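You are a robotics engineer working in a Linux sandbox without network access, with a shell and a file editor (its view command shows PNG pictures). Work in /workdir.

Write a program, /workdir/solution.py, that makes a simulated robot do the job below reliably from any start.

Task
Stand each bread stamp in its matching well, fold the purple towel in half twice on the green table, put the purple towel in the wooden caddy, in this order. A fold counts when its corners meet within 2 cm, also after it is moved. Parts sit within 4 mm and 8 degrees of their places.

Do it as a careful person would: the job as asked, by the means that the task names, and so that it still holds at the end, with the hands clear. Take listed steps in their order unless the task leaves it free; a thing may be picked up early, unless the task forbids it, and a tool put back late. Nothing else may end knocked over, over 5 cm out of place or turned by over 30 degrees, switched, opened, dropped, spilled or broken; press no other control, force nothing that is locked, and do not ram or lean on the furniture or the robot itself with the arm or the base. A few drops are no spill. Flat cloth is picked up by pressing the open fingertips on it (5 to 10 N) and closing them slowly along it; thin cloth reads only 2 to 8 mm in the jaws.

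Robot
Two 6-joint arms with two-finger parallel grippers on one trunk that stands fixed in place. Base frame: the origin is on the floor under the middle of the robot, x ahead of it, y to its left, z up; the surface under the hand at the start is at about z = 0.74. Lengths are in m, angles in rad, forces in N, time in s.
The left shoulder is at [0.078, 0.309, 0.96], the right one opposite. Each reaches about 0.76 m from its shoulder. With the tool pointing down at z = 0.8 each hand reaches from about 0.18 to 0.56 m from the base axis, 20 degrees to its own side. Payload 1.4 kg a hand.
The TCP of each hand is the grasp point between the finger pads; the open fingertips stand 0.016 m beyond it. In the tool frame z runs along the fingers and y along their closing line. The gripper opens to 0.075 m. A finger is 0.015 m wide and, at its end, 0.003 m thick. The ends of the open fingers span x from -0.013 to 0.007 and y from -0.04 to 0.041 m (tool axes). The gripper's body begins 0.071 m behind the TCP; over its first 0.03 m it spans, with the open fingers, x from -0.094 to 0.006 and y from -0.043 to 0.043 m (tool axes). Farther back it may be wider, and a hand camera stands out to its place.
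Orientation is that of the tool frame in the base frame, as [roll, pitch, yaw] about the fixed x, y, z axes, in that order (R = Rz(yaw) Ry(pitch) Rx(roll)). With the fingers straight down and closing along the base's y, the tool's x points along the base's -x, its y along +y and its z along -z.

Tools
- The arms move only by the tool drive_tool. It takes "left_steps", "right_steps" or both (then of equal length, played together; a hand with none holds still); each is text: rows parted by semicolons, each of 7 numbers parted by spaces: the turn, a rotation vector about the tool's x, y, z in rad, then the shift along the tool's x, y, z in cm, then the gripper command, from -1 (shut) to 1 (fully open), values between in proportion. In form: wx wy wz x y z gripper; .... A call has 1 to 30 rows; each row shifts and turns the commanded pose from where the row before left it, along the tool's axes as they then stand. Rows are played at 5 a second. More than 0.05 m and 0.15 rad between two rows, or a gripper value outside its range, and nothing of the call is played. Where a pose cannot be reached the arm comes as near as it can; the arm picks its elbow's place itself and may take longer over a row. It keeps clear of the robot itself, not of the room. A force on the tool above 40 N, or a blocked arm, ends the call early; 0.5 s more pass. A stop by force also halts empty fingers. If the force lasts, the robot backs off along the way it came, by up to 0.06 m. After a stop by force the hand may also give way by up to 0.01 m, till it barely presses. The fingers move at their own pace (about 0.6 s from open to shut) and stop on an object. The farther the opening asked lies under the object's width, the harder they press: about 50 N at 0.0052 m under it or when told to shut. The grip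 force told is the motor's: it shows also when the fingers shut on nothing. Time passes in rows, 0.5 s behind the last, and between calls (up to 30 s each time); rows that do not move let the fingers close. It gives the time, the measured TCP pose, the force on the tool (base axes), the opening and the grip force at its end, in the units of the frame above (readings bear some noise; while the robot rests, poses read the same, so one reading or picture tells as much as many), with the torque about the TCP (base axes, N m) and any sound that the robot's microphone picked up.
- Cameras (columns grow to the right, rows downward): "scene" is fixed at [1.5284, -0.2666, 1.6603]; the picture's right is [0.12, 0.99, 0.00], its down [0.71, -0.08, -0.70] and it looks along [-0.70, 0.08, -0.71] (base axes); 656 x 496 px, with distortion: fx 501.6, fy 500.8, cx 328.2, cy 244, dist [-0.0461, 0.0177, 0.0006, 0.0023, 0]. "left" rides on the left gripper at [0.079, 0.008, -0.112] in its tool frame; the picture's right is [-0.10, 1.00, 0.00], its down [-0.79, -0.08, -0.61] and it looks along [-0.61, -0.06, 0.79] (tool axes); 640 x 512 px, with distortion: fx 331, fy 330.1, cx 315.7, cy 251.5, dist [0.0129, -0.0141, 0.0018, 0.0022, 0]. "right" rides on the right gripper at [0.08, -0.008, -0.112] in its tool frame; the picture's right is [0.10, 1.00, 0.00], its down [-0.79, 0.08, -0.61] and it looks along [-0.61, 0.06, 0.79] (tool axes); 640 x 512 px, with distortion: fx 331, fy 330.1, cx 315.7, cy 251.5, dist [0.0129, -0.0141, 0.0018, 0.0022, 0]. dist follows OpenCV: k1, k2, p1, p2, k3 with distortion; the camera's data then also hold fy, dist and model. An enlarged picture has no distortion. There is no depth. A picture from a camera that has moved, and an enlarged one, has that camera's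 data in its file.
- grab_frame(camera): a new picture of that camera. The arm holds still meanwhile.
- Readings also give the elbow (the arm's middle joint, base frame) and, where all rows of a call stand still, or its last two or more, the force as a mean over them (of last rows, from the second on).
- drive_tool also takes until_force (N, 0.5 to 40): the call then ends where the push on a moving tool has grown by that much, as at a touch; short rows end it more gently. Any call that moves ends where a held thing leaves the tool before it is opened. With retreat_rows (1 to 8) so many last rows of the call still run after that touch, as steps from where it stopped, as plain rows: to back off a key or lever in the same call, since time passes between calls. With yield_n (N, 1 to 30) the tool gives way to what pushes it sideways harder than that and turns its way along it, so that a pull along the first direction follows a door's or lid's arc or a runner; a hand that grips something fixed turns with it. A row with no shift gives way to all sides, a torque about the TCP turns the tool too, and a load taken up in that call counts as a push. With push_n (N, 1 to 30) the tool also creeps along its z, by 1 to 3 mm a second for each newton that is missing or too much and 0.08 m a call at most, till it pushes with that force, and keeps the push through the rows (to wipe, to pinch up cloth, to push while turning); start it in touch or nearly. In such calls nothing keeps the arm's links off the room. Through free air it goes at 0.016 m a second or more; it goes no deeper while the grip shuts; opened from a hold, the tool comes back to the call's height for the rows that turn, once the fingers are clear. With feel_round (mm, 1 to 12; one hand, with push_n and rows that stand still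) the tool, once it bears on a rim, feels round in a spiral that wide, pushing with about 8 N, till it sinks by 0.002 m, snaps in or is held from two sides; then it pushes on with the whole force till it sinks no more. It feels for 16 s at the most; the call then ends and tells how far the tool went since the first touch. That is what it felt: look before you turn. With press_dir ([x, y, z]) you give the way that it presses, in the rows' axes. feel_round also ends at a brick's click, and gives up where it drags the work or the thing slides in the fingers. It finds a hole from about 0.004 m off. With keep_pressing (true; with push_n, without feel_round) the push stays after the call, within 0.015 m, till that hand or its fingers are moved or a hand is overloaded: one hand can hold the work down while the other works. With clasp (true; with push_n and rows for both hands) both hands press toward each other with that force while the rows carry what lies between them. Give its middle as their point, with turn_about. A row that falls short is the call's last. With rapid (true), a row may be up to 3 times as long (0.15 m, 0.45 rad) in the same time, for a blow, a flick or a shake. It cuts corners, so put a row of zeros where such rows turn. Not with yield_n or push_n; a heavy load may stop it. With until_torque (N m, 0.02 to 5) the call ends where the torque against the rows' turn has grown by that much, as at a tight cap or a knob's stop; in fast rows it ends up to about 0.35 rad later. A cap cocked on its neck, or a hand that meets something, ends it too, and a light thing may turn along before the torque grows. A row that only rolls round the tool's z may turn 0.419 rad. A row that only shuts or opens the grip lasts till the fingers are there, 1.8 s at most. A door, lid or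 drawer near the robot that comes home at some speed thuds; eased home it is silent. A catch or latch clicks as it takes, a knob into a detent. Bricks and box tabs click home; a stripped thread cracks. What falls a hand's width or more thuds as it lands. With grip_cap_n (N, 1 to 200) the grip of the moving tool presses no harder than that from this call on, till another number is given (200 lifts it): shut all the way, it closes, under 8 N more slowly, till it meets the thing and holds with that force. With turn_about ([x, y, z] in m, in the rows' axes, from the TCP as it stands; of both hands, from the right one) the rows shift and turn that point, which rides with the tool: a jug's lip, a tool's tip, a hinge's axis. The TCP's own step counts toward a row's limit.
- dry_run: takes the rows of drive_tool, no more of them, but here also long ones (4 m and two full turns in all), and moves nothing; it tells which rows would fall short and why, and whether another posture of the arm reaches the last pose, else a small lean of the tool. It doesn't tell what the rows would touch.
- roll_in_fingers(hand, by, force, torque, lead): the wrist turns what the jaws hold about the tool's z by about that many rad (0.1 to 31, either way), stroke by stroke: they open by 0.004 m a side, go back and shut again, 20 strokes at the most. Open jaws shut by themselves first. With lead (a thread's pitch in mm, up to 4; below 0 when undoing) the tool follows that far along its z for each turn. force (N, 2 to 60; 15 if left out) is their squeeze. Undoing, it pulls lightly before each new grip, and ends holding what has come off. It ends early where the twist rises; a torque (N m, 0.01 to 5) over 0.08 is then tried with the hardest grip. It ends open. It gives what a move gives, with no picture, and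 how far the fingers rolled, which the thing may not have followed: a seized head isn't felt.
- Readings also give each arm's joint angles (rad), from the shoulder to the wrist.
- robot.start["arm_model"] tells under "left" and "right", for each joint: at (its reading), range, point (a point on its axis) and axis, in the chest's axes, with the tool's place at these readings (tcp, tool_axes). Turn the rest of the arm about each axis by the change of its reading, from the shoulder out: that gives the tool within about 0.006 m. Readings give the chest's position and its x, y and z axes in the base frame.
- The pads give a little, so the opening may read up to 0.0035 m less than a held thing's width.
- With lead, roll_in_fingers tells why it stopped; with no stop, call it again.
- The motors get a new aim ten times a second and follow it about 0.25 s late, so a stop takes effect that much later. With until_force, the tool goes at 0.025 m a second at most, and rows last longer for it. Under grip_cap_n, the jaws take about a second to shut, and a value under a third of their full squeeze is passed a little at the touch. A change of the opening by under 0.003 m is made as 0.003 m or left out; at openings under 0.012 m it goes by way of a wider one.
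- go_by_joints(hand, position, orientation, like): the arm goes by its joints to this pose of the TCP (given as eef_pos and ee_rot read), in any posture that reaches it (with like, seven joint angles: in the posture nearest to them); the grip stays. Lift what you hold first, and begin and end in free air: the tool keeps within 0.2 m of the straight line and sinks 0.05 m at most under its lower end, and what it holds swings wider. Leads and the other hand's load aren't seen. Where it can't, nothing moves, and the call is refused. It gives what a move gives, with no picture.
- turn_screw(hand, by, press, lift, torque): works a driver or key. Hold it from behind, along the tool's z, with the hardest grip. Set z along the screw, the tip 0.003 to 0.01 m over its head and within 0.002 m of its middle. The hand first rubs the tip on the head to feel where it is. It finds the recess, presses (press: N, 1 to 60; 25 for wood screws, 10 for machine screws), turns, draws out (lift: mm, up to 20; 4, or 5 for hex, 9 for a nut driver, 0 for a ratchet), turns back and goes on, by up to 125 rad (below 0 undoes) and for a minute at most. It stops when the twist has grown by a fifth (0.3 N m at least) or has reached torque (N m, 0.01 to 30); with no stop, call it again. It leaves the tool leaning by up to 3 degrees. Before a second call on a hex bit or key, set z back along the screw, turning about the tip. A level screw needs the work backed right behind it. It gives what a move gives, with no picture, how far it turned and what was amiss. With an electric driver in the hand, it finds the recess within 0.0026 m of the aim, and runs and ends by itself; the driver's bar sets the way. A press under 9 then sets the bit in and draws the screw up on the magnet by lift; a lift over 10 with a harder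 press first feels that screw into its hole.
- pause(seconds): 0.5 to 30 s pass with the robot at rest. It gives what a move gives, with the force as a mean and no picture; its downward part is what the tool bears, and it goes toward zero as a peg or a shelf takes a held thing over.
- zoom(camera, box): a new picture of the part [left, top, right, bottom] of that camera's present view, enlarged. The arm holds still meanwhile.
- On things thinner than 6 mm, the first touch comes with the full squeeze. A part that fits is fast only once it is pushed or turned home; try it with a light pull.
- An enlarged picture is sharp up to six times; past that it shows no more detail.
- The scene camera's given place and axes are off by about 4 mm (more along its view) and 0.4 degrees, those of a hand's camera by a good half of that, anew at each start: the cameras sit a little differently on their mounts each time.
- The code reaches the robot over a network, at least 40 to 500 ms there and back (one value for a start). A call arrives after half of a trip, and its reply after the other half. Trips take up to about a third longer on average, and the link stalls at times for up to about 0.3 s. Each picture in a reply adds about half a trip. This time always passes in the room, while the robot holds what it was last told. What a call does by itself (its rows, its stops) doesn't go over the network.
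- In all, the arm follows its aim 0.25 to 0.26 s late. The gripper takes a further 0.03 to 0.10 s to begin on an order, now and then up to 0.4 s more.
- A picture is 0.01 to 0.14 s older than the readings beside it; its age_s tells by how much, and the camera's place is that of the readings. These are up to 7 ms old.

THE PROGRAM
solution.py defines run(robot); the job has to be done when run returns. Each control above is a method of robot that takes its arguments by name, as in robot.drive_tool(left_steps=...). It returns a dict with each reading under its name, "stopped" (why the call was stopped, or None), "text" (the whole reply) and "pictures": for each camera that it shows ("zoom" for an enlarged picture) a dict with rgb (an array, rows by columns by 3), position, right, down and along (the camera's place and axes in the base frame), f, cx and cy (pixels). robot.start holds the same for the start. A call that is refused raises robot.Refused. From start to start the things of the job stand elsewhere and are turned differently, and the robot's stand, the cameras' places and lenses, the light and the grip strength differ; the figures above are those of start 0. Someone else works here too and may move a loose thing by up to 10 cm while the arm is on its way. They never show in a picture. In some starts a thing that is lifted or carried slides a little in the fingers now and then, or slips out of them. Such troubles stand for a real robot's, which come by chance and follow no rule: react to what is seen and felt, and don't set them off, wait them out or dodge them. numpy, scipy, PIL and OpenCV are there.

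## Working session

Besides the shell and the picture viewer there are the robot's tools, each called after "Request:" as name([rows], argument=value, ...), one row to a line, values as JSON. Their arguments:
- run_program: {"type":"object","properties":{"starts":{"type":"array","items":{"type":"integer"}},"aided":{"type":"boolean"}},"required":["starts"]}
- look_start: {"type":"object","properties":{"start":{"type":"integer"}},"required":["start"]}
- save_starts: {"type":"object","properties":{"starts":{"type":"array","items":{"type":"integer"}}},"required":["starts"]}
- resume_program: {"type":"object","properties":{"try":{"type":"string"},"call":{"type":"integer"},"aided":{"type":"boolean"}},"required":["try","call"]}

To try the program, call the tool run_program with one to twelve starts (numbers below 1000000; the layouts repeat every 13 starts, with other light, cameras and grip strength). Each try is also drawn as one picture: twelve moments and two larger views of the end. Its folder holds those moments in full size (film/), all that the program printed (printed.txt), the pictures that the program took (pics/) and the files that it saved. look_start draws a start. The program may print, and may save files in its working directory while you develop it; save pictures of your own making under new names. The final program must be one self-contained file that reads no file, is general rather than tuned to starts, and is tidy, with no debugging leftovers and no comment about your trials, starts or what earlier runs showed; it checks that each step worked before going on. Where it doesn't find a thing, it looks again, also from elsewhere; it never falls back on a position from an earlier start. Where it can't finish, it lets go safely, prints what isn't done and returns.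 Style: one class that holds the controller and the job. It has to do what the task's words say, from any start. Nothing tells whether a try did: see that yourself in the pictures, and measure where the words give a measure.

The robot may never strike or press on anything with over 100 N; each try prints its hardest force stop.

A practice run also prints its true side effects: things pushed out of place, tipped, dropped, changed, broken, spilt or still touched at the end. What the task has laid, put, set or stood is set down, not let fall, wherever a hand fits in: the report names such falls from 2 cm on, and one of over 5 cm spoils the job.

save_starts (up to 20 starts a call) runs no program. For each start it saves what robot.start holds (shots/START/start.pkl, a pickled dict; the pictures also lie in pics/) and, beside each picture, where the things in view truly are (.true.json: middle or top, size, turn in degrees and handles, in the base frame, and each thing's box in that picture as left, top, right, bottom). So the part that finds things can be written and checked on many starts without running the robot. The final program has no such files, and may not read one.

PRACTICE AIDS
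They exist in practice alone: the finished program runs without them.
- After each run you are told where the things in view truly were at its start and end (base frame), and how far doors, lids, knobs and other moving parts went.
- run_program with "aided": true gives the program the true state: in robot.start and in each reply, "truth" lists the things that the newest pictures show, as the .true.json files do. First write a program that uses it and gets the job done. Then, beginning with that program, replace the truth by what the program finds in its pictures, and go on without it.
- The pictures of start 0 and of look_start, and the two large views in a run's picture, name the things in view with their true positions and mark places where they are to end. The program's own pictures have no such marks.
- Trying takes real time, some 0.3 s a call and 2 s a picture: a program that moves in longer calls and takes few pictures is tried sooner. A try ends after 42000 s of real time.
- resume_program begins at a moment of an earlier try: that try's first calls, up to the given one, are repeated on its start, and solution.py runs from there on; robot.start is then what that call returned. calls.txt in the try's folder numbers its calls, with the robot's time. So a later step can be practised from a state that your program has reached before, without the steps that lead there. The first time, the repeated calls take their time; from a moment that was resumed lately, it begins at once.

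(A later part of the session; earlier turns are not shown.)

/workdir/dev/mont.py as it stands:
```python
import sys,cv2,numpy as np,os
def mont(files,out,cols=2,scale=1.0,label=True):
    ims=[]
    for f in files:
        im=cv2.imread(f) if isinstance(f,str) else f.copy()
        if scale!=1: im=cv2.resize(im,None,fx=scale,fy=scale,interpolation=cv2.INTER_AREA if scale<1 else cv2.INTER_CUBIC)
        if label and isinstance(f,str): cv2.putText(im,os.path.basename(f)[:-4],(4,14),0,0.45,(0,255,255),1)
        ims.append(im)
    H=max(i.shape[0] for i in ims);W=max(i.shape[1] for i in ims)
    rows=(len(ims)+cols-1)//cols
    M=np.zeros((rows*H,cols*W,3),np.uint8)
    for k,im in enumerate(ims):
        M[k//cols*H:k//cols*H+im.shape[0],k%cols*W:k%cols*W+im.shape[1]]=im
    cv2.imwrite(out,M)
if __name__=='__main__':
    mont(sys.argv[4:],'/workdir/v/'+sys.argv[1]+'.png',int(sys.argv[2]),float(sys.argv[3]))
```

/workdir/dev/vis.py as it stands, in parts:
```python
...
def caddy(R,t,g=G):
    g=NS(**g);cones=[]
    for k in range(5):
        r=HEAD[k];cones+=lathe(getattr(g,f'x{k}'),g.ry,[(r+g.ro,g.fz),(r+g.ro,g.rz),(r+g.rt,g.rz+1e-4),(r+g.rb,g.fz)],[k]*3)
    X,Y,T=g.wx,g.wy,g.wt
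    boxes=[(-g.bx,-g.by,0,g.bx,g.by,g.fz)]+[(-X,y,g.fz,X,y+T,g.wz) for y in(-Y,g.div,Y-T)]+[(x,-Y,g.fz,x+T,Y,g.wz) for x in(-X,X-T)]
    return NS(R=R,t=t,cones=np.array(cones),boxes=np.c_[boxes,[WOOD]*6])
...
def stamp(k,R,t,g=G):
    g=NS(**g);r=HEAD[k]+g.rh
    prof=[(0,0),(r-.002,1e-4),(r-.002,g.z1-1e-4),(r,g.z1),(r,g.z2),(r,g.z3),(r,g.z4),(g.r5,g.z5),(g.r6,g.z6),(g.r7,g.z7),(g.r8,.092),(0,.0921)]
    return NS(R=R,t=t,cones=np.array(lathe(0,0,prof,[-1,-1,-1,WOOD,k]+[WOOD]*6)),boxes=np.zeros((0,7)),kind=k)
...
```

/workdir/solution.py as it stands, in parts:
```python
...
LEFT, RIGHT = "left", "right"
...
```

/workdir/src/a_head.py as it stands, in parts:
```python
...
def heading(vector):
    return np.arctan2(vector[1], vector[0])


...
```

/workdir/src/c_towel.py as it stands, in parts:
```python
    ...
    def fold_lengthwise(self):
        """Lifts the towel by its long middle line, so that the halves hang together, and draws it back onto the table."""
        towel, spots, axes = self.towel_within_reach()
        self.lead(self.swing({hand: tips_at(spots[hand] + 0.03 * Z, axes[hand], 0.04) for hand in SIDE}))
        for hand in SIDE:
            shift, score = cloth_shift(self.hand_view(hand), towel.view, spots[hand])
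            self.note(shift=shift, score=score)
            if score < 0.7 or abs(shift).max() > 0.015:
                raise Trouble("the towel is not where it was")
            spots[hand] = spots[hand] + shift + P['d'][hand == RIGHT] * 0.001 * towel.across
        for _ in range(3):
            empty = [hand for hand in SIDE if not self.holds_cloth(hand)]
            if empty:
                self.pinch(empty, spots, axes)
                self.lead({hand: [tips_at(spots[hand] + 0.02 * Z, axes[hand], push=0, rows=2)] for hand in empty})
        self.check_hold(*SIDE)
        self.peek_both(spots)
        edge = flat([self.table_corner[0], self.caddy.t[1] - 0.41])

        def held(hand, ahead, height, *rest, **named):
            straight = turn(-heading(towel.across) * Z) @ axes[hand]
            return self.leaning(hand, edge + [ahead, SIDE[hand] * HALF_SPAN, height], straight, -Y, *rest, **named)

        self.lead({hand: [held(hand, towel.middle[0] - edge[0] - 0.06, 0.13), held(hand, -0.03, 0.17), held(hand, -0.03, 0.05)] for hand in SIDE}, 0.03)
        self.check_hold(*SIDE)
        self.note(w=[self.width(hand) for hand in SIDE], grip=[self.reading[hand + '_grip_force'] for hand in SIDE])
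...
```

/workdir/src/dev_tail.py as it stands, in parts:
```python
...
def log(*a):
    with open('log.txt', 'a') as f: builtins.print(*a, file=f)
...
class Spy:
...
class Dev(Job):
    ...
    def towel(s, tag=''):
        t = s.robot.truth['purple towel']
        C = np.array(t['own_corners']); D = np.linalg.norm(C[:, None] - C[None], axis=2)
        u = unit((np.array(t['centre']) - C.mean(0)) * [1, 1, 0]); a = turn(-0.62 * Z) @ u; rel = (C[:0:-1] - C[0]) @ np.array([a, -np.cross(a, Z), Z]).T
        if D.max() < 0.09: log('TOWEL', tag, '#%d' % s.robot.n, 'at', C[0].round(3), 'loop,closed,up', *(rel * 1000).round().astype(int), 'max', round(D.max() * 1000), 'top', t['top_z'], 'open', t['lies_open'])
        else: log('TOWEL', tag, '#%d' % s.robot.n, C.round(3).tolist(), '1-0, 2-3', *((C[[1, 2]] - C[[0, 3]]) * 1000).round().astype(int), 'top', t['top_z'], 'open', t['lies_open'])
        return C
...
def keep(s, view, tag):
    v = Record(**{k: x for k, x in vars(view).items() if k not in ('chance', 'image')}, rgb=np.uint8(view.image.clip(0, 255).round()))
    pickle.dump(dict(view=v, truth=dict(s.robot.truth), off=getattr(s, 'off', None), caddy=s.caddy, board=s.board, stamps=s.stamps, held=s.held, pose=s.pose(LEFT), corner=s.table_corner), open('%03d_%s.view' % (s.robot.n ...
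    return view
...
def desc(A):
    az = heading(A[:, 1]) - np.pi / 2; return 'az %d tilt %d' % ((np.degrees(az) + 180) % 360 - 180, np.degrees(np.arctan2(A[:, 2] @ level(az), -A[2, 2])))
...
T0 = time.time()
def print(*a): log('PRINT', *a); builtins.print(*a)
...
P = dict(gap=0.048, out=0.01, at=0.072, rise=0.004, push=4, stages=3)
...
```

```bash
cd /workdir; cat src/dev_tail.py; for f in e66 e80 e81 e82 e83; do echo "--- $f"; cat src/$f.py; done; echo; cat src/release.py src/build.sh src/res.sh src/f.sh
```

```text
import builtins, os, pickle, time
np.set_printoptions(precision=4, suppress=True, linewidth=170)
def log(*a):
    with open('log.txt', 'a') as f: builtins.print(*a, file=f)
def things(r): return {t['name'] + ('_top' if 'top' in t else ''): t for t in r.get('truth', [])}
def start_no(): return int(os.getcwd().split('start')[-1].split('_')[0])
class Spy:
    def __init__(s, robot): s.r = robot; s.start = robot.start; s.Refused = robot.Refused; s.truth = things(robot.start); s.n = 0; s.pics = []
    def __getattr__(s, name):
        def call(**kw):
            r = getattr(s.r, name)(**kw); s.n += 1; s.truth.update(things(r)); s.last = r
            x = [l for l in r['text'].split('\n') if not l.startswith(('left_', 'right_', 'chest', 'clock', 'left joints', 'right joints'))]
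            if any(x) and name == "drive_tool": log('  TEXT', s.n, ' '.join(x)[:300])
            if 'out of reach' in r['text']: log('  ROWS', {k: str(v)[:300] for k, v in kw.items()}, r['text'])
            return r
        return call
class Dev(Job):
    def __init__(s, robot):
        super().__init__(Spy(robot))
    def drive(s, *a, **k):
        r = super().drive(*a, **k)
        if s.overview is not None: s.save()
        return r
    def show(s, *hands, tag=''):
        for h in hands:
            p, R = s.pose(h); g, G = s.goal[h][:2]
            dq = joints_of(h, *s.read_pose(h))[0] - joints_of(h, *s.aim[h])[0]
            log(tag, '#%d' % s.robot.n, h[0], 't', s.reading['clock'], p, 'err', ((p - g) * 1000).round(1), np.degrees(G @ turn_between(G, R)).round(1), 'dq', (dq * 1000).round(), 'F', s.reading[h + '_force'], 'w', s.width(h), s.reading[h + '_grip_force'])
    def towel(s, tag=''):
        t = s.robot.truth['purple towel']
        C = np.array(t['own_corners']); D = np.linalg.norm(C[:, None] - C[None], axis=2)
        u = unit((np.array(t['centre']) - C.mean(0)) * [1, 1, 0]); a = turn(-0.62 * Z) @ u; rel = (C[:0:-1] - C[0]) @ np.array([a, -np.cross(a, Z), Z]).T
        if D.max() < 0.09: log('TOWEL', tag, '#%d' % s.robot.n, 'at', C[0].round(3), 'loop,closed,up', *(rel * 1000).round().astype(int), 'max', round(D.max() * 1000), 'top', t['top_z'], 'open', t['lies_open'])
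        else: log('TOWEL', tag, '#%d' % s.robot.n, C.round(3).tolist(), '1-0, 2-3', *((C[[1, 2]] - C[[0, 3]]) * 1000).round().astype(int), 'top', t['top_z'], 'open', t['lies_open'])
        return C
    def save(s, name='state.pkl'):
        pickle.dump({k: v for k, v in s.__dict__.items() if k not in ('robot', 'reading', 'fit_log') and not k.startswith('overview')} | dict(goal={h: tuple(g) for h, g in s.goal.items()}, overview=Record(K=s.overview.K, R=s.overview.R, t=s.overview.t, image=np.zeros((*s.overview.image.shape[:2], 0)))), open('%03d_' % s.robot.n + name, 'wb'))
    def load(s, f):
        d = pickle.load(open(f, 'rb')); s.__dict__.update(d)
        s.goal = {h: Step(*g) for h, g in d['goal'].items()}; s.overview.image = np.zeros((496, 656, 0))
    def z(s, p, w=0.6, tag=''):
        s.scene_view(np.array(p, float), w); return s.towel(tag)

def dry(j, plans):
    aim, goal = dict(j.aim), dict(j.goal)
    k = {h + '_steps': ';'.join(j.row_to(h, s._replace(opening=0.0)) for s in plans[h]) for h in plans}
    j.aim, j.goal = aim, goal
    return j.robot.dry_run(**k)
Dev.note = lambda s, **k: log('  note', '#%d' % s.robot.n, ' '.join(f'{a} {np.round(b, 4)}' for a, b in k.items()))
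def _peek(s, p, tag, w=0.4):
    s.z(p, w, tag); log('    widths', s.width(LEFT), s.width(RIGHT))
Dev.peek = _peek
def _find_folded(s, *a, **k):
    P = Job.find_folded(s, *a, **k); s.towel('seen'); s.save(); return P
Dev.find_folded = _find_folded
def _bodies(s, without=None): return Job.bodies(s, without) + getattr(s, 'virtual', [])
Dev.bodies = _bodies
def fake_stamps(s):
    s.stamps = {}; s.virtual = [s.in_its_well(k) for k in range(5)]; s.board = board_body(s.caddy.R, placed(s.caddy, np.array([0.02, 0.21, 0])))
def _find_towel(s):
    T = Job.find_towel(s); C = s.towel('flat'); log('   found', T.middle, C.mean(0), heading(T.across), T.whole); return T
Dev.find_towel = _find_towel
def _calibrate(s):
    Job.calibrate(s); s.off = s.caddy.t - s.robot.truth['wooden caddy']['centre']; s.off[2] = 0; s.save()
    log('CAL off', s.off, 'yaw', heading(s.caddy.R[:, 0]), 'corner', s.table_corner, 'chi', (s.fit_log.fun[39:] ** 2).mean().round(2), len(s.fit_log.fun), *[(s.error[h] * 1000).round().astype(int) for h in SIDE])
Dev.calibrate = _calibrate
def true_mid(s, kind):
    t = s.robot.truth.get(STAMP_NAMES[kind] + ' bread stamp')
    return (np.array(t['centre']) + s.off, t['tilt']) if t else (np.zeros(3), None)
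def report(s, tag, stamp):
    c, tilt = true_mid(s, stamp.kind)
    log('   ', tag, '#%d' % s.robot.n, 't', s.reading['clock'], 'kind', stamp.kind, 'est-true', ((placed(stamp, 0.046 * Z) - c) * 1000).round(1), 'tilt', round(np.degrees(np.arccos(min(1, stamp.R[2, 2]))), 1), tilt, 'true-well', ((c - 0.046 * Z - s.well(stamp.kind)) * 1000).round(1), 'w', s.width(LEFT))
def keep(s, view, tag):
    v = Record(**{k: x for k, x in vars(view).items() if k not in ('chance', 'image')}, rgb=np.uint8(view.image.clip(0, 255).round()))
    pickle.dump(dict(view=v, truth=dict(s.robot.truth), off=getattr(s, 'off', None), caddy=s.caddy, board=s.board, stamps=s.stamps, held=s.held, pose=s.pose(LEFT), corner=s.table_corner), open('%03d_%s.view' % (s.robot.n, tag), 'wb'))
    return view
Dev.hand_view = lambda s, hand: keep(s, Job.hand_view(s, hand), hand)
Dev.scene_view = lambda s, *a: keep(s, Job.scene_view(s, *a), 'scene')
def _survey(s):
    Job.survey(s); b = s.robot.truth['stamp board']
    log('SURVEY board', ((s.board.t - b['centre'] - s.off) * 1000).round(1), np.degrees(heading(s.board.R[:, 0])).round(1), b['yaw'] - 90)
    for st in s.stamps.values(): report(s, 'found', st)
    s.save()
Dev.survey = _survey
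def _see_held(s, view, *a):
    st = Job.see_held(s, view, *a); report(s, 'held', st); return st
Dev.see_held = _see_held
def desc(A):
    az = heading(A[:, 1]) - np.pi / 2; return 'az %d tilt %d' % ((np.degrees(az) + 180) % 360 - 180, np.degrees(np.arctan2(A[:, 2] @ level(az), -A[2, 2])))
def _take(s, stamp, grasp):
    log('TAKE #%d' % s.robot.n, stamp.kind, 'cost %.2f' % grasp.cost, grasp.along, desc(grasp.step.axes), 'real %d' % (time.time() - T0)); Job.take(s, stamp, grasp)
Dev.take = _take
def _release(s, opening):
    k = s.held.kind; log('    release', desc(s.goal[LEFT].axes))
    try: Job.release(s, opening)
    finally:
        if k in s.stamps: report(s, 'SET', s.stamps[k])
    s.save()
Dev.release = _release
T0 = time.time()
def print(*a): log('PRINT', *a); builtins.print(*a)
def _settle(s, *a, **k):
    n = s.robot.n; Job.settle(s, *a, **k); log('    settle', s.robot.n - n, ((s.pose(LEFT)[0] - s.goal[LEFT].position) * 1000).round(1))
Dev.settle = _settle
Dev.peek_hand = lambda s, tag: s.hand_view(LEFT) if getattr(s, 'verbose', 0) else None
def _raw(j, tag, p):
    if not getattr(j, 'verbose', 0): return
    h = min(SIDE, key=j.width); j.scene_view(np.array(p, float) + 0.08 * Y, 0.5); t = j.robot.truth['purple towel']; C = np.array(t['own_corners'])
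    log(tag, '#%d' % j.robot.n, 'tip', ((j.tip(h) - j.off) * 1000).round(), *(C * 1000).round().astype(int), 'top', t['top_z'], 'w', j.width(h))
Dev.raw = _raw
P = dict(gap=0.048, out=0.01, at=0.072, rise=0.004, push=4, stages=3)
def next_trial():
    import json
    L = open('/workdir/trials.txt').read().strip().split('\n')
    open('/workdir/trials.txt', 'w').write('\n'.join(L[1:]) + '\n')
    P.update(eval('dict(' + L[0] + ')')); log('TRIAL', L[0])
def resumed(robot):
    j = Dev(robot); n = start_no()
    j.load('/workdir/runs/' + open('/workdir/points.txt').read().split('\n%d ' % n)[1].split()[0] + '_state.pkl')
    return j
def _attempt(s, step):
    log('=====', step.__name__, s.robot.n, 't', s.reading['clock'], 'real', round(time.time() - T0))
    if s.overview is not None: s.save()
    return Job.attempt(s, step)
Dev.attempt = _attempt
P['d'] = (0, 0)
def _peek_both(s, spots):
    if not getattr(s, 'verbose', 0): return
    C = np.array(s.flat_corners) + s.off; a = unit((C[0] - C[1]) * [1, 1, 0]); m = (C[0] + C[1]) / 2
    log('RES pinch', [round(1000 * (spots[h] - m) @ a, 1) for h in SIDE], [round(1000 * (s.tip(h) - m) @ a, 1) for h in SIDE], [round(1000 * (s.tip(h) - m) @ np.cross(a, Z), 1) for h in SIDE], [s.width(h) for h in SIDE])
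    for h in SIDE: s.hand_view(h)
Dev.peek_both = _peek_both
def _find_towel2(s):
    T = _find_towel(s); s.flat_corners = s.robot.truth['purple towel']['own_corners']; return T
Dev.find_towel = _find_towel2
--- e66
def run(robot):
    j = Dev(robot); j.calibrate(); fake_stamps(j)
    for step in (j.fold_lengthwise, j.fold_across, j.stow_towel):
        log('=====', step.__name__, j.robot.n, 'real', round(time.time() - T0)); step()
    log('real', time.time() - T0)
--- e80
def run(robot):
    j = Dev(robot); j.verbose = 1; j.run(); log('real', time.time() - T0)
--- e81
def run(robot):
    j = resumed(robot); j.verbose = 1; P.update(aside=-0.029, tilt=0.27, out=[(-0.114, 0, 0.04, 0, 0.7), (-0.126, 0, 0.12, 0, 0.5)], pace=0.02); next_trial()
    def over(x, y, height, spin=0.0, lean=0.7, roll=0.0):
        return j.reaching(LEFT, j.in_compartment(x, y + P['aside'], height), turn((spin + heading(j.caddy.R[:, 0])) * Z) @ turn(roll * X) @ edge_axes(X, lean, P['tilt']))
    for part in P['path']:
        j.go(*[over(*one) for one in part], Step(rows=1), pace=P['pace']); j.hand_view(LEFT); j.raw('RES', j.in_compartment(0, -0.09, 0.05))
    j.packet = Record(middle=j.in_compartment(0, 0), along=X)
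    j.go(Step(opening=0.018, rows=3), *[over(*one) for one in P['out']], pace=0.02); j.hand_view(LEFT)
    j.park(LEFT); p = j.find_packet(0.016); j.towel('RES'); log('RES end', p.middle - j.in_compartment(0, 0), heading(p.along), p.length, p.breadth)
    log('RES real', time.time() - T0)
--- e82
def run(robot):
    j = resumed(robot); j.verbose = 1; next_trial(); fake_stamps(j)
    j.fold_lengthwise(); j.towel('RES'); log('RES real', time.time() - T0)
--- e83
def fold_rest(j, towel, axes):
    edge = flat([j.table_corner[0], j.caddy.t[1] - 0.41])
    def held(hand, ahead, height, *rest, aside=0.0, pitch=0.0, **named):
        straight = turn(pitch * Y) @ turn(-heading(towel.across) * Z) @ axes[hand]
        return j.leaning(hand, edge + [ahead, SIDE[hand] * P['span'] + aside, height], straight, -Y, *rest, **named)
    def look(tag):
        j.scene_view(edge + [0.08, 0, 0.03], 0.65); C = np.array(j.robot.truth['purple towel']['own_corners'])
        log('RES', tag, *((C[[1, 2]] - C[[0, 3]]) * 1000).round().astype(int), 'tips', *[((j.tip(h) - j.off) * 1000).round().astype(int) for h in SIDE], 'C', *(C[[0, 3]] * 1000).round().astype(int), [round(np.arccos(-j.pose(h)[1][2, 2]), 2) for h in SIDE])
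    return held, look, edge
def run(robot):
    j = resumed(robot); P.update(span=0.175); next_trial(); fake_stamps(j)
    towel = Record(across=level(0.056), middle=np.array([0.448, -0.28, 0.74]))
    axes = {h: j.goal[h].axes for h in SIDE}
    held, look, edge = fold_rest(j, towel, axes)
    j.lead({hand: [held(hand, towel.middle[0] - edge[0] - 0.06, 0.13), held(hand, -0.03, 0.17), Step(rows=2)] for hand in SIDE}, 0.03); look('hang')
    j.lead({hand: [held(hand, -0.03, 0.05)] for hand in SIDE}, 0.03); look('low')
    j.lead({hand: [held(hand, 0.09, 0.035)] for hand in SIDE}, 0.02); look('half')
    j.lead({hand: [held(hand, 0.16, 0.015)] for hand in SIDE}, 0.02); look('drawn')
    j.lead({hand: [held(hand, 0.172, 0.012, 0.024, rows=2), held(hand, 0.19, 0.012, rows=2), held(hand, 0.18, 0.065)] for hand in SIDE}, 0.02); look('free')
    log('RES real', time.time() - T0)

"""Builds the final solution.py: the sources without the development lines."""
import re, ast, glob, os
os.chdir('/workdir/src')
text = ''.join(open(f).read() for f in ['a_head.py', 'a_stamps.py', 'a_clear.py', 'b_job.py'] + sorted(glob.glob('c_*.py')))
lines = [l for l in text.split('\n') if not re.match(r'\s*self\.(note|show|raw|peek)\(|\s*self\.fit_log', l)]
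text = '\n'.join(lines).rstrip('\n') + '\n\n\ndef run(robot):\n    Job(robot).run()\n'
ast.parse(text)
assert not re.search(r"\bP\[|\.note\(|\.raw\(|\.show\(|log\(\'", text)
open('../solution.py', 'w').write(text)
print(len(text.split('\n')), 'lines')
#!/bin/sh
# build.sh experiment.py
cd /workdir/src; cat a_head.py a_stamps.py a_clear.py b_job.py $(ls c_*.py 2>/dev/null) dev_tail.py x_cloth.py "$1" > ../solution.py; python -c "import ast;ast.parse(open('../solution.py').read())"
#!/bin/sh
# results of last N trials + montage of their last K pictures
cd /workdir; date; F=""; for d in $(ls -dtr runs/* | tail -${1:-1}); do echo "== $d $(grep TRIAL $d/log.txt)"; grep 'RES\|PRINT\|TEXT' $d/log.txt | tr -d '\n' | sed 's/  */ /g; s/RES/\n/g; s/$/\n/' | cut -c1-200; grep -A30 Traceback $d/printed.txt | grep -v '\^\|~~' | cut -c1-160 | tail -3; F="$F $(ls $d/pics/*.png | tail -${2:-2})"; done
python dev/mont.py a ${3:-4} ${4:-0.6} $F
#!/bin/sh
# compact log of the last N full runs
cd /workdir; date; for d in $(ls -dtr runs/* | tail -${1:-1}); do echo "== $d $(tail -n 1 $d/calls.txt)"; grep '^CAL\|=====\|TOWEL seen\|TOWEL flat\|PRINT\|length.*angle\|TEXT\| SET \|grip\|RES\|note.*shift.*score\|^real\|note.* bite\|note.* miss ' $d/log.txt | grep -v 'caddy_share 0.[6-9]' | sed 's/  */ /g; s/TOWEL seen //; s/\[\[0.*\]\] 1-0/1-0/; s/ note //; s/loop,closed,up //; s/ 0\. \]/]/g; s/est-true.*true-well/true-well/; s/\(CAL off [^]]*\]\).*chi \([0-9.]*\).*/\1 chi \2/' | awk '{k=$0; sub(/^#[0-9]+/,"",k); if (k!=p) print; p=k}' | cut -c1-140; grep -A30 Traceback $d/printed.txt | grep -v '\^\|~~' | cut -c1-160 | tail -5; done
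```

Request:
resume_program(try="128_start1", call=28, aided=true)

```text
start 1: the program ran to its end; ended at 81 s after 10 calls; force stops 0; side effects: none; picture: runs/133_start1/film.png
truly, at the start (base frame, m): wooden caddy middle [0.47, 0.19, 0.755], turned 90.0 degrees; smallest bread stamp middle [0.485, 0.365, 0.796], turned 10.0 degrees; small bread stamp middle [0.645, 0.518, 0.755], turned 162.0 degrees; medium bread stamp middle [0.356, 0.4, 0.796], turned 90.0 degrees; large bread stamp middle [0.46, 0.422, 0.796], turned 12.0 degrees; largest bread stamp middle [0.56, 0.421, 0.796], turned -45.0 degrees; purple towel middle [0.446, -0.283, 0.741], its own corners [[0.595, -0.039, 0.741], [0.278, -0.057, 0.742], [0.301, -0.518, 0.741], [0.618, -0.5, 0.741]], 100% lying open; green table top [0.67, 0.07, 0.74], turned 90.0 degrees; wooden caddy top [0.47, 0.154, 0.748], turned 90.0 degrees; stamp board middle [0.49, 0.4, 0.745], turned 90.0 degrees
truly, at the end (base frame, m): wooden caddy middle [0.47, 0.19, 0.755], turned 90.0 degrees; smallest bread stamp middle [0.485, 0.365, 0.796], turned 10.0 degrees; small bread stamp middle [0.645, 0.518, 0.755], turned 162.0 degrees; medium bread stamp middle [0.356, 0.4, 0.796], turned 90.0 degrees; large bread stamp middle [0.46, 0.422, 0.796], turned 12.0 degrees; largest bread stamp middle [0.56, 0.421, 0.796], turned -45.0 degrees; purple towel middle [0.367, -0.226, 0.742], its own corners [[0.297, 0.011, 0.741], [0.289, 0.005, 0.743], [0.296, -0.454, 0.743], [0.294, -0.448, 0.741]], 53% lying open; green table top [0.67, 0.07, 0.74], turned 90.0 degrees; wooden caddy top [0.47, 0.154, 0.748], turned 90.0 degrees; stamp board middle [0.49, 0.4, 0.745], turned 90.0 degrees
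truly, parts that move: noodle machine crank turns from 0 (shut) to 360 (open) degrees: -0 at the start, -0 to -0 on the way, -0 at the end
```

```bash
cd /workdir; sh src/res.sh 1 5 5 0.5 | sed 's/np.float64//g'
```

```text
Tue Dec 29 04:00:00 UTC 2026
== runs/133_start1 TRIAL span=0.175

 hang [-12 -11 -8] [-8 -7 5] tips [238 -49 910] [ 237 -394 910] C [245 7 763] [ 238 -447 765] [(0.35), (0.01)]
 low [-10 -12 -8] [-9 -7 5] tips [238 -51 793] [ 239 -395 792] C [248 6 646] [ 237 -448 648] [(0.36), (0.01)]
 half [-6 -5 -3] [-2 -7 5] tips [358 -48 777] [ 357 -393 775] C [254 13 713] [ 255 -443 697] [(0.35), (0.01)]
 drawn [-8 -6 2] [ 2 -6 2] tips [428 -49 758] [ 427 -393 756] C [297 11 741] [ 293 -448 741] [(0.35), (0.01)]
 free [-8 -6 2] [ 2 -6 2] tips [448 -42 802] [ 447 -393 802] C [297 11 741] [ 294 -448 741] [(0.33), (0.01)]
 real 191.04602980613708
```

```bash
cd /workdir; for d in $(ls -dtr runs/* | tail -75); do if grep -q 'loop,closed' $d/log.txt 2>/dev/null; then echo "== $d"; grep 'loop,closed' $d/log.txt | sed 's/  */ /g; s/TOWEL //; s/loop,closed,up //; s/top.*//' | awk '{k=$0; sub(/^[a-zA-Z]+ #[0-9]+/,"",k); if (k!=p) print; p=k}' | sed -n '1p;$p'; fi; done
```

```text
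== runs/082_start0
seen #1 at [ 0.297 -0.314 0.741] [-3 15 6] [-3 9 3] [-5 0 2] max 16 
state #25 at [ 0.59 -0.019 0.75 ] [ 3 26 6] [ 4 20 2] [2 4 1] max 27 
== runs/083_start0
seen #1 at [ 0.297 -0.314 0.741] [-3 15 6] [-3 9 3] [-5 0 2] max 16 
state #31 at [0.433 0.119 0.749] [-43 8 24] [-32 3 12] [-37 1 28] max 50 
== runs/084_start0
seen #19 at [ 0.31 -0.64 0.69] [-21 12 24] [-14 4 19] [-5 0 -1] max 34 
seen #27 at [ 0.426 -0.346 0.741] [ 9 10 6] [10 3 3] [-4 0 2] max 18 
== runs/085_start0
seen #1 at [ 0.426 -0.346 0.741] [ 9 10 6] [10 3 3] [-4 0 2] max 18 
seen #24 at [ 0.59 -0.022 0.749] [11 15 6] [15 10 3] [-2 3 2] max 20 
== runs/086_start0
a #2 at [ 0.43 -0.35 0.741] [ 9 10 6] [11 3 3] [-4 0 2] max 18 
a #5 at [ 0.43 -0.35 0.741] [ 8 10 6] [10 3 3] [-5 -1 2] max 18 
== runs/087_start1
seen #49 at [ 0.309 -0.53 0.642] [-22 -11 23] [-20 -18 16] [-8 5 -3] max 34 
up #63 at [ 0.436 -0.243 0.741] [ 27 -18 3] [ 17 -21 0] [-2 -1 2] max 33 
== runs/089_start1
seen #20 at [ 0.284 -0.536 0.693] [ -9 21 -18] [ -9 11 -22] [-5 0 -2] max 29 
seen #20 at [ 0.284 -0.536 0.693] [ -9 21 -18] [ -9 11 -22] [-5 0 -2] max 29 
== runs/090_start1
seen #47 at [ 0.286 -0.535 0.678] [-30 14 25] [-20 -3 26] [-5 0 -2] max 42 
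seen #76 at [0.583 0.075 0.749] [5 9 5] [15 -3 3] [-2 3 2] max 18 
== runs/091_start1
seen #14 at [ 0.29 -0.534 0.677] [-35 13 28] [-25 -3 29] [-5 0 -1] max 46 
seen #19 at [ 0.442 -0.242 0.741] [ 9 12 5] [19 -2 3] [ 1 -1 2] max 19 
== runs/092_start9
seen #52 at [ 0.352 -0.532 0.676] [-33 29 25] [-25 8 4] [-8 0 0] max 50 
seen #85 at [0.638 0.071 0.749] [ 4 32 5] [-4 14 3] [-2 3 2] max 33 
== runs/092_start6
seen #54 at [ 0.3 -0.58 0.644] [-25 17 32] [-19 3 26] [-5 1 -2] max 44 
seen #83 at [0.583 0.015 0.749] [18 13 5] [19 4 3] [-4 4 2] max 24 
== runs/093_start6
seen #55 at [ 0.289 -0.585 0.692] [-17 1 -4] [-10 2 -15] [-4 -5 1] max 18 
seen #84 at [0.577 0.024 0.749] [-16 3 6] [-23 7 0] [-1 0 2] max 24 
== runs/093_start9
seen #54 at [ 0.359 -0.538 0.692] [-13 4 2] [-13 16 -13] [-6 0 3] max 24 
seen #87 at [0.631 0.072 0.749] [-9 8 4] [-19 18 0] [3 3 2] max 26 
== runs/103_start9
RES #16 at [ 0.347 -0.448 0.741] [36 47 57] [ 6 57 3] [-5 1 2] max 83 
RES #16 at [ 0.347 -0.448 0.741] [36 47 57] [ 6 57 3] [-5 1 2] max 83 
== runs/108_start9
seen #23 at [ 0.357 -0.085 0.741] [9 1 6] [4 5 3] [ 8 -10 2] max 15 
seen #62 at [0.425 0.058 0.753] [18 34 1] [ 5 34 -1] [2 0 9] max 38 
== runs/110_start9
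seen #22 at [ 0.356 -0.08 0.741] [12 3 6] [2 5 3] [ 8 -9 2] max 15 
seen #57 at [ 0.311 -0.134 0.741] [12 2 6] [2 5 3] [ 8 -9 2] max 15 
== runs/111_start9
seen #1 at [ 0.311 -0.134 0.741] [12 2 6] [2 5 3] [ 8 -9 2] max 15 
seen #53 at [0.416 0.086 0.751] [ 1 -4 17] [-5 -2 13] [ 7 0 -2] max 20 
== runs/112_start9
seen #1 at [ 0.308 -0.145 0.741] [12 2 6] [1 5 3] [ 8 -9 2] max 16 
seen #1 at [ 0.308 -0.145 0.741] [12 2 6] [1 5 3] [ 8 -9 2] max 16 
== runs/113_start9
seen #1 at [ 0.308 -0.145 0.741] [12 2 6] [1 5 3] [ 8 -9 2] max 16 
seen #50 at [ 0.324 -0.147 0.741] [13 1 6] [2 5 3] [ 7 -9 2] max 15 
== runs/114_start9
seen #1 at [ 0.308 -0.145 0.741] [12 2 6] [1 5 3] [ 8 -9 2] max 16 
seen #21 at [0.395 0.079 0.749] [12 -2 5] [1 3 3] [ 6 -10 2] max 14 
== runs/115_start9
seen #1 at [ 0.308 -0.145 0.741] [12 2 6] [1 5 3] [ 8 -9 2] max 16 
seen #22 at [0.405 0.077 0.749] [9 0 5] [-1 5 4] [ 5 -8 2] max 14 
== runs/116_start13
seen #142 at [ 0.312 -0.185 0.741] [ 1 -4 6] [-6 0 2] [ 7 -12 2] max 17 
seen #194 at [ 0.382 -0.013 0.749] [ 2 -9 6] [ 2 -5 3] [ 2 -8 1] max 11 
== runs/117_start1004
seen #145 at [ 0.347 -0.031 0.741] [ 8 -5 6] [-2 -1 2] [ 6 -7 2] max 11 
seen #183 at [0.401 0.14 0.749] [ 20 -17 5] [ 10 -14 2] [ 13 -15 1] max 27 
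== runs/118_start1004
seen #16 at [0.4 0.14 0.749] [ 24 -17 5] [ 12 -14 3] [ 15 -14 1] max 30 
seen #16 at [0.4 0.14 0.749] [ 24 -17 5] [ 12 -14 3] [ 15 -14 1] max 30 
== runs/119_start1004
seen #16 at [0.404 0.13 0.749] [ 15 -13 5] [ 4 -9 2] [ 8 -11 1] max 21 
seen #16 at [0.404 0.13 0.749] [ 15 -13 5] [ 4 -9 2] [ 8 -11 1] max 21 
== runs/120_start1004
seen #13 at [0.405 0.128 0.749] [ 13 -13 5] [ 2 -7 2] [ 4 -8 1] max 19 
seen #13 at [0.405 0.128 0.749] [ 13 -13 5] [ 2 -7 2] [ 4 -8 1] max 19 
== runs/121_start1004
seen #13 at [0.423 0.133 0.749] [ 7 -7 6] [-3 -4 6] [ 4 -8 3] max 12 
seen #13 at [0.423 0.133 0.749] [ 7 -7 6] [-3 -4 6] [ 4 -8 3] max 12 
== runs/122_start1004
seen #13 at [0.413 0.125 0.753] [ 7 -7 14] [-3 -5 6] [ 0 -5 5] max 17 
seen #13 at [0.413 0.125 0.753] [ 7 -7 14] [-3 -5 6] [ 0 -5 5] max 17 
== runs/123_start1004
seen #13 at [0.386 0.136 0.767] [13 -8 13] [ 4 -11 14] [ 15 -11 1] max 20 
seen #13 at [0.386 0.136 0.767] [13 -8 13] [ 4 -11 14] [ 15 -11 1] max 20 
== runs/124_start1004
seen #13 at [0.409 0.138 0.749] [ 16 -13 5] [ 5 -9 2] [ 8 -10 1] max 21 
seen #13 at [0.409 0.138 0.749] [ 16 -13 5] [ 5 -9 2] [ 8 -10 1] max 21 
== runs/125_start1004
seen #13 at [0.414 0.13 0.749] [ 9 -10 5] [ 1 -6 2] [ 5 -9 1] max 14 
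seen #13 at [0.414 0.13 0.749] [ 9 -10 5] [ 1 -6 2] [ 5 -9 1] max 14 
== runs/126_start13
seen #13 at [0.383 0.009 0.749] [-2 -9 5] [-4 -4 3] [ 1 -10 2] max 10 
seen #13 at [0.383 0.009 0.749] [-2 -9 5] [-4 -4 3] [ 1 -10 2] max 10 
== runs/127_start13
seen #13 at [0.382 0.005 0.749] [ 0 -10 5] [-3 -5 3] [ 4 -11 2] max 12 
seen #13 at [0.382 0.005 0.749] [ 0 -10 5] [-3 -5 3] [ 4 -11 2] max 12 
```

```bash
cd /workdir; cp -r src old/src_0400; python - <<'E'
s=open('src/c_towel.py').read()
s=s.replace("spots[hand] = spots[hand] + shift + P['d'][hand == RIGHT] * 0.001 * towel.across","spots[hand] = spots[hand] + shift")
s=s.replace("        self.peek_both(spots)\n","        self.peek(spots)\n")
open('src/c_towel.py','w').write(s)
s=open('src/dev_tail.py').read()
s=s.replace("Dev.peek_both = _peek_both","Dev.peek = _peek_both")
open('src/dev_tail.py','w').write(s)
E
python src/release.py; python -m pyflakes solution.py 2>&1 | head; grep -n 'note\|peek\|\.raw\|\.show' solution.py | head
```

```text
1593 lines
python3.13: No module named pyflakes
```

Request:
run_program(starts=[1002])

```text
start 1002: the program ran to its end; ended at 385 s after 208 calls; force stops 0; side effects: none; picture: runs/134_start1002/film.png
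truly, at the start (base frame, m): wooden caddy middle [0.47, 0.19, 0.755], turned 90.0 degrees; smallest bread stamp middle [0.485, 0.365, 0.796], turned 10.0 degrees; small bread stamp middle [0.645, 0.518, 0.755], turned 162.0 degrees; medium bread stamp middle [0.356, 0.4, 0.796], turned 90.0 degrees; large bread stamp middle [0.46, 0.422, 0.796], turned 12.0 degrees; largest bread stamp middle [0.56, 0.421, 0.796], turned -45.0 degrees; purple towel middle [0.446, -0.283, 0.741], its own corners [[0.595, -0.039, 0.741], [0.278, -0.057, 0.742], [0.301, -0.518, 0.741], [0.618, -0.5, 0.741]], 100% lying open; green table top [0.67, 0.07, 0.74], turned 90.0 degrees; wooden caddy top [0.47, 0.154, 0.748], turned 90.0 degrees; stamp board middle [0.49, 0.4, 0.745], turned 90.0 degrees
truly, at the end (base frame, m): wooden caddy middle [0.47, 0.19, 0.755], turned 90.0 degrees; smallest bread stamp middle [0.587, 0.291, 0.794], turned -29.0 degrees; small bread stamp middle [0.541, 0.292, 0.794], turned -118.0 degrees; medium bread stamp middle [0.489, 0.291, 0.794], turned 50.0 degrees; large bread stamp middle [0.432, 0.291, 0.794], turned 2.0 degrees; largest bread stamp middle [0.366, 0.291, 0.794], turned -6.0 degrees; purple towel middle [0.479, 0.146, 0.754], its own corners [[0.364, 0.083, 0.749], [0.369, 0.073, 0.75], [0.363, 0.076, 0.75], [0.37, 0.07, 0.754]], 26% lying open; green table top [0.67, 0.07, 0.74], turned 90.0 degrees; wooden caddy top [0.47, 0.154, 0.748], turned 90.0 degrees; stamp board middle [0.49, 0.4, 0.745], turned 90.0 degrees
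truly, parts that move: iron heat dial turns from 0 (shut) to 270 (open) degrees: 0 at the start, 0 to 0 on the way, 0 at the end; noodle machine crank turns from 0 (shut) to 360 (open) degrees: -0 at the start, -0 to -0 on the way, -0 at the end
Looking again: the small stamp did not stay as it was set.
Done.
```

View /workdir/runs/134_start1002/film.png

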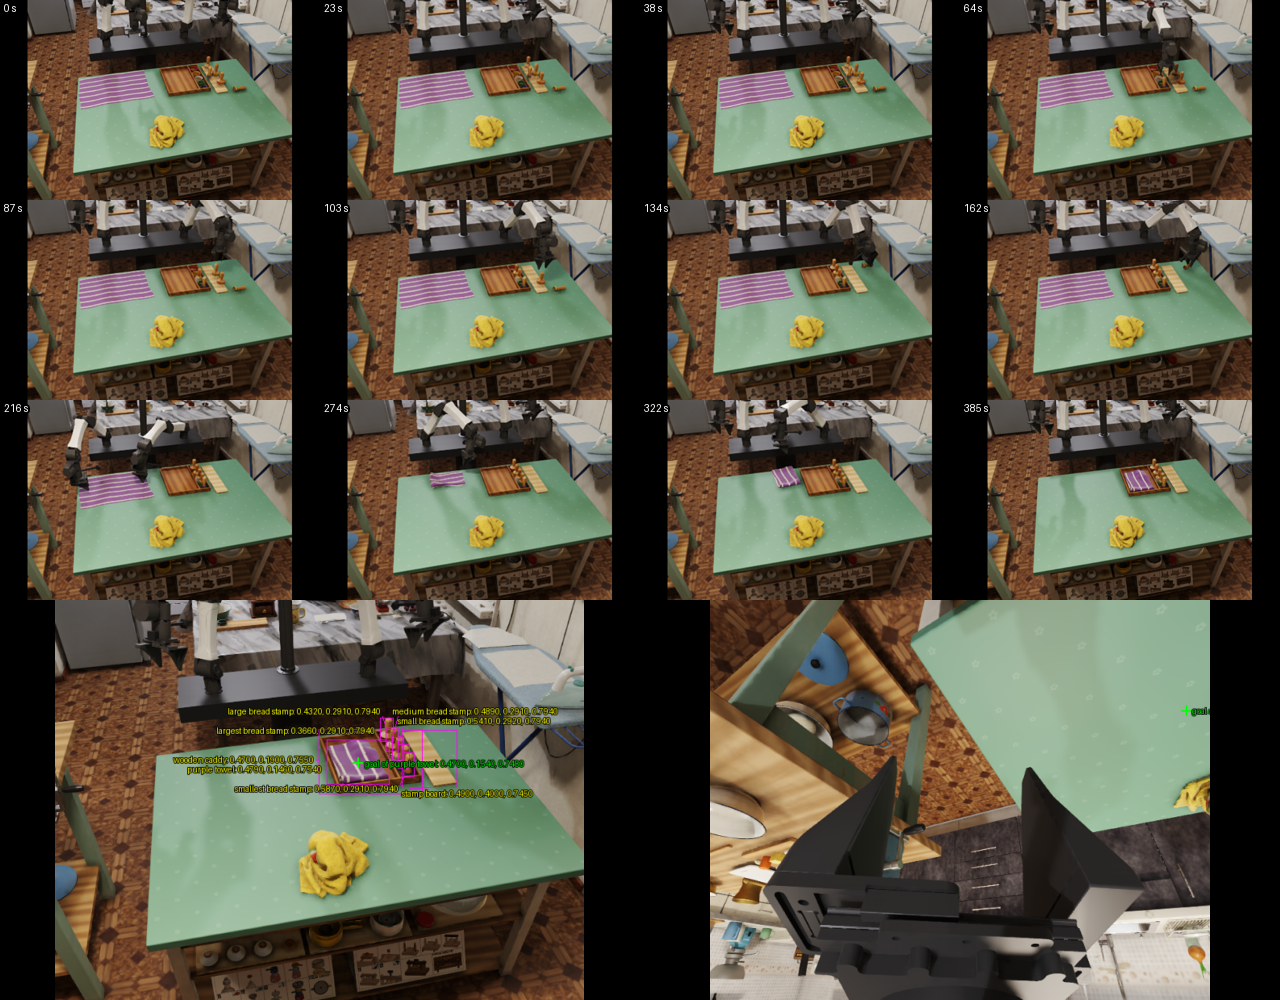

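```bash
cd /workdir; ls runs/134_start1002 runs/134_start1002/pics | head -120; cut -c1-110 runs/134_start1002/calls.txt | sed -n 60,125p
```

```text
runs/134_start1002:
calls.txt
film
film.png
pics
printed.txt
solution.py

runs/134_start1002/pics:
000_left.json
000_left.png
000_right.json
000_right.png
000_scene.json
000_scene.png
002_scene.json
002_scene.png
003_zoom.json
003_zoom.png
004_right.json
004_right.png
007_right.json
007_right.png
009_right.json
009_right.png
012_right.json
012_right.png
015_left.json
015_left.png
017_left.json
017_left.png
020_left.json
020_left.png
022_left.json
022_left.png
025_scene.json
025_scene.png
026_zoom.json
026_zoom.png
028_left.json
028_left.png
031_left.json
031_left.png
038_left.json
038_left.png
040_left.json
040_left.png
046_left.json
046_left.png
049_left.json
049_left.png
057_left.json
057_left.png
059_left.json
059_left.png
064_left.json
064_left.png
067_left.json
067_left.png
073_left.json
073_left.png
075_left.json
075_left.png
080_left.json
080_left.png
083_left.json
083_left.png
090_left.json
090_left.png
092_left.json
092_left.png
097_left.json
097_left.png
100_left.json
100_left.png
110_left.json
110_left.png
112_zoom.json
112_zoom.png
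115_left.json
115_left.png
118_left.json
118_left.png
129_left.json
129_left.png
132_left.json
132_left.png
138_left.json
138_left.png
141_left.json
141_left.png
146_left.json
146_left.png
148_zoom.json
148_zoom.png
152_left.json
152_left.png
154_zoom.json
154_zoom.png
157_left.json
157_left.png
158_right.json
158_right.png
167_zoom.json
167_zoom.png
168_zoom.json
168_zoom.png
170_right.json
170_right.png
178_zoom.json
178_zoom.png
180_right.json
180_right.png
187_zoom.json
187_zoom.png
192_zoom.json
192_zoom.png
193_zoom.json
193_zoom.png
200_zoom.json
60 94.4 s drive_tool
61 94.6 s grab_frame
62 96.5 s drive_tool
63 98.1 s drive_tool
64 100.0 s drive_tool
65 100.1 s grab_frame
66 103.4 s drive_tool
67 103.5 s grab_frame
68 105.2 s drive_tool
69 106.7 s drive_tool
70 107.5 s drive_tool
71 108.8 s drive_tool
72 109.8 s drive_tool
73 110.0 s grab_frame
74 114.1 s drive_tool
75 114.2 s grab_frame
76 116.1 s drive_tool
77 117.7 s drive_tool
78 120.0 s drive_tool
79 120.2 s grab_frame
80 124.7 s drive_tool
81 124.8 s grab_frame
82 126.7 s drive_tool
83 127.5 s drive_tool
84 129.0 s drive_tool
85 130.1 s drive_tool
86 133.8 s drive_tool
87 135.3 s drive_tool
88 136.5 s drive_tool
89 138.6 s drive_tool
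90 138.8 s grab_frame
91 140.8 s drive_tool
92 140.9 s zoom
93 144.1 s drive_tool
94 144.2 s grab_frame
95 152.1 s drive_tool
96 152.3 s grab_frame
97 154.1 s drive_tool
98 156.0 s drive_tool
99 156.8 s drive_tool
100 158.3 s drive_tool
101 159.4 s drive_tool
102 161.7 s drive_tool
103 163.1 s drive_tool
104 164.4 s drive_tool
105 166.3 s drive_tool
106 166.4 s grab_frame
107 174.6 s drive_tool
108 174.8 s grab_frame
109 176.6 s drive_tool
110 178.5 s drive_tool
111 179.3 s drive_tool
112 180.6 s drive_tool
113 181.7 s drive_tool
114 181.8 s grab_frame
115 188.1 s drive_tool
116 188.3 s grab_frame
117 190.1 s drive_tool
118 191.6 s drive_tool
119 193.3 s drive_tool
120 195.1 s drive_tool
121 195.3 s grab_frame
122 196.6 s drive_tool
123 196.7 s zoom
124 203.9 s drive_tool
125 205.4 s drive_tool
```

```bash
cd /workdir; python dev/mont.py a 3 0.65 runs/134_start1002/pics/{097_left,100_left,110_left,112_zoom,115_left,118_left}.png
```

```text
(no output)
```

View /workdir/v/a.png

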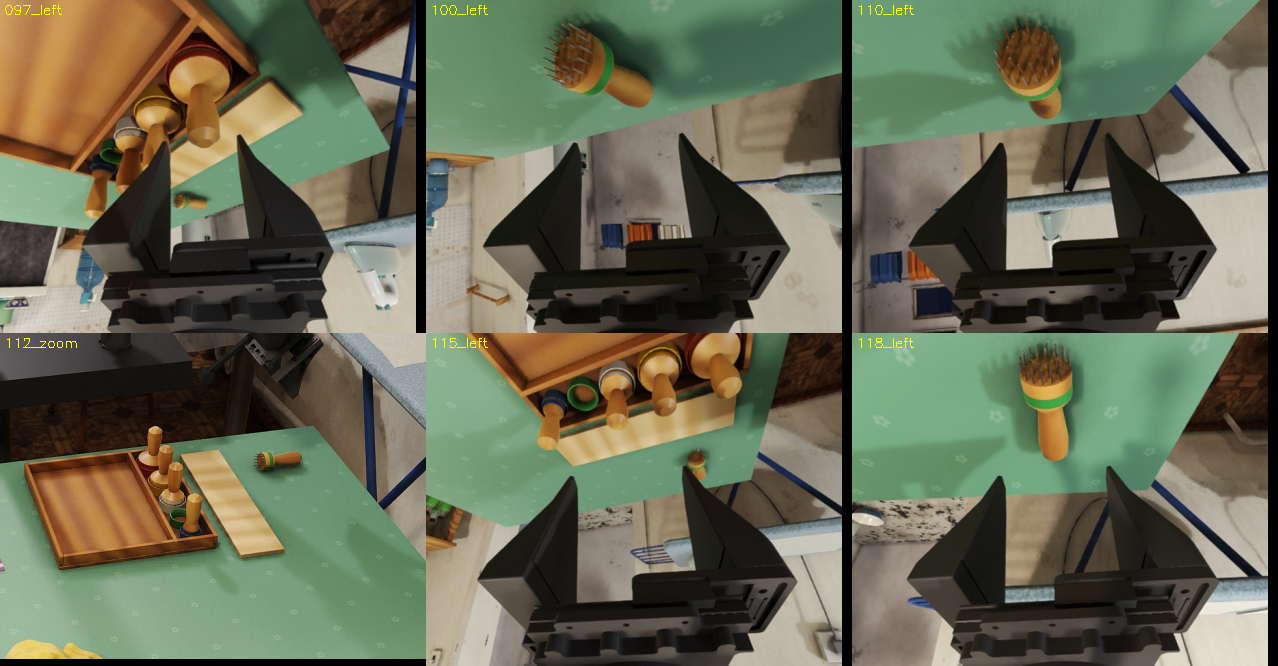

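```bash
cd /workdir; cat > src/e90.py <<'E'
class Lite(Job):
    def __init__(s, robot): super().__init__(Spy(robot))
    save, load, note = Dev.save, Dev.load, Dev.note
    def drive(s, *a, **k):
        r = super().drive(*a, **k)
        if s.overview is not None: s.save()
        return r
    def raw(s, *a, **k): pass
    peek = raw
    show = Dev.show
    def attempt(s, step):
        log('=====', step.__name__, s.robot.n, 't', s.reading['clock'], 'real', round(time.time() - T0)); return super().attempt(step)
    def hand_view(s, hand): return keep(s, super().hand_view(hand), hand)
    def scene_view(s, *a): return keep(s, super().scene_view(*a), 'scene')
    def take(s, stamp, grasp):
        log('TAKE #%d' % s.robot.n, stamp.kind, 'cost %.2f' % grasp.cost, grasp.along, desc(grasp.step.axes)); super().take(stamp, grasp)
    def calibrate(s):
        super().calibrate(); log('CAL', s.caddy.t, heading(s.caddy.R[:, 0]), s.table_corner, 'chi', (s.fit_log.fun[39:] ** 2).mean().round(2))
def run(robot):
    j = Lite(robot); j.run(); log('real', time.time() - T0)
E
sh src/build.sh e90.py; df -h . | tail -1; du -sh runs; cat > dev/ends.py <<'E'
"""python dev/ends.py '<pasted corners>' : spread of four corners"""
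import sys, numpy as np
for a in sys.argv[1:]:
    C = np.array(eval(a)); print(np.round(1000 * np.linalg.norm(C[:, None] - C[None], axis=2).max(), 1), (1000 * (C[:0:-1] - C[0])).round().astype(int).tolist())
E
```

```text
/dev/vda        252G  4.4G   77G   6% /
2.7G	runs
```

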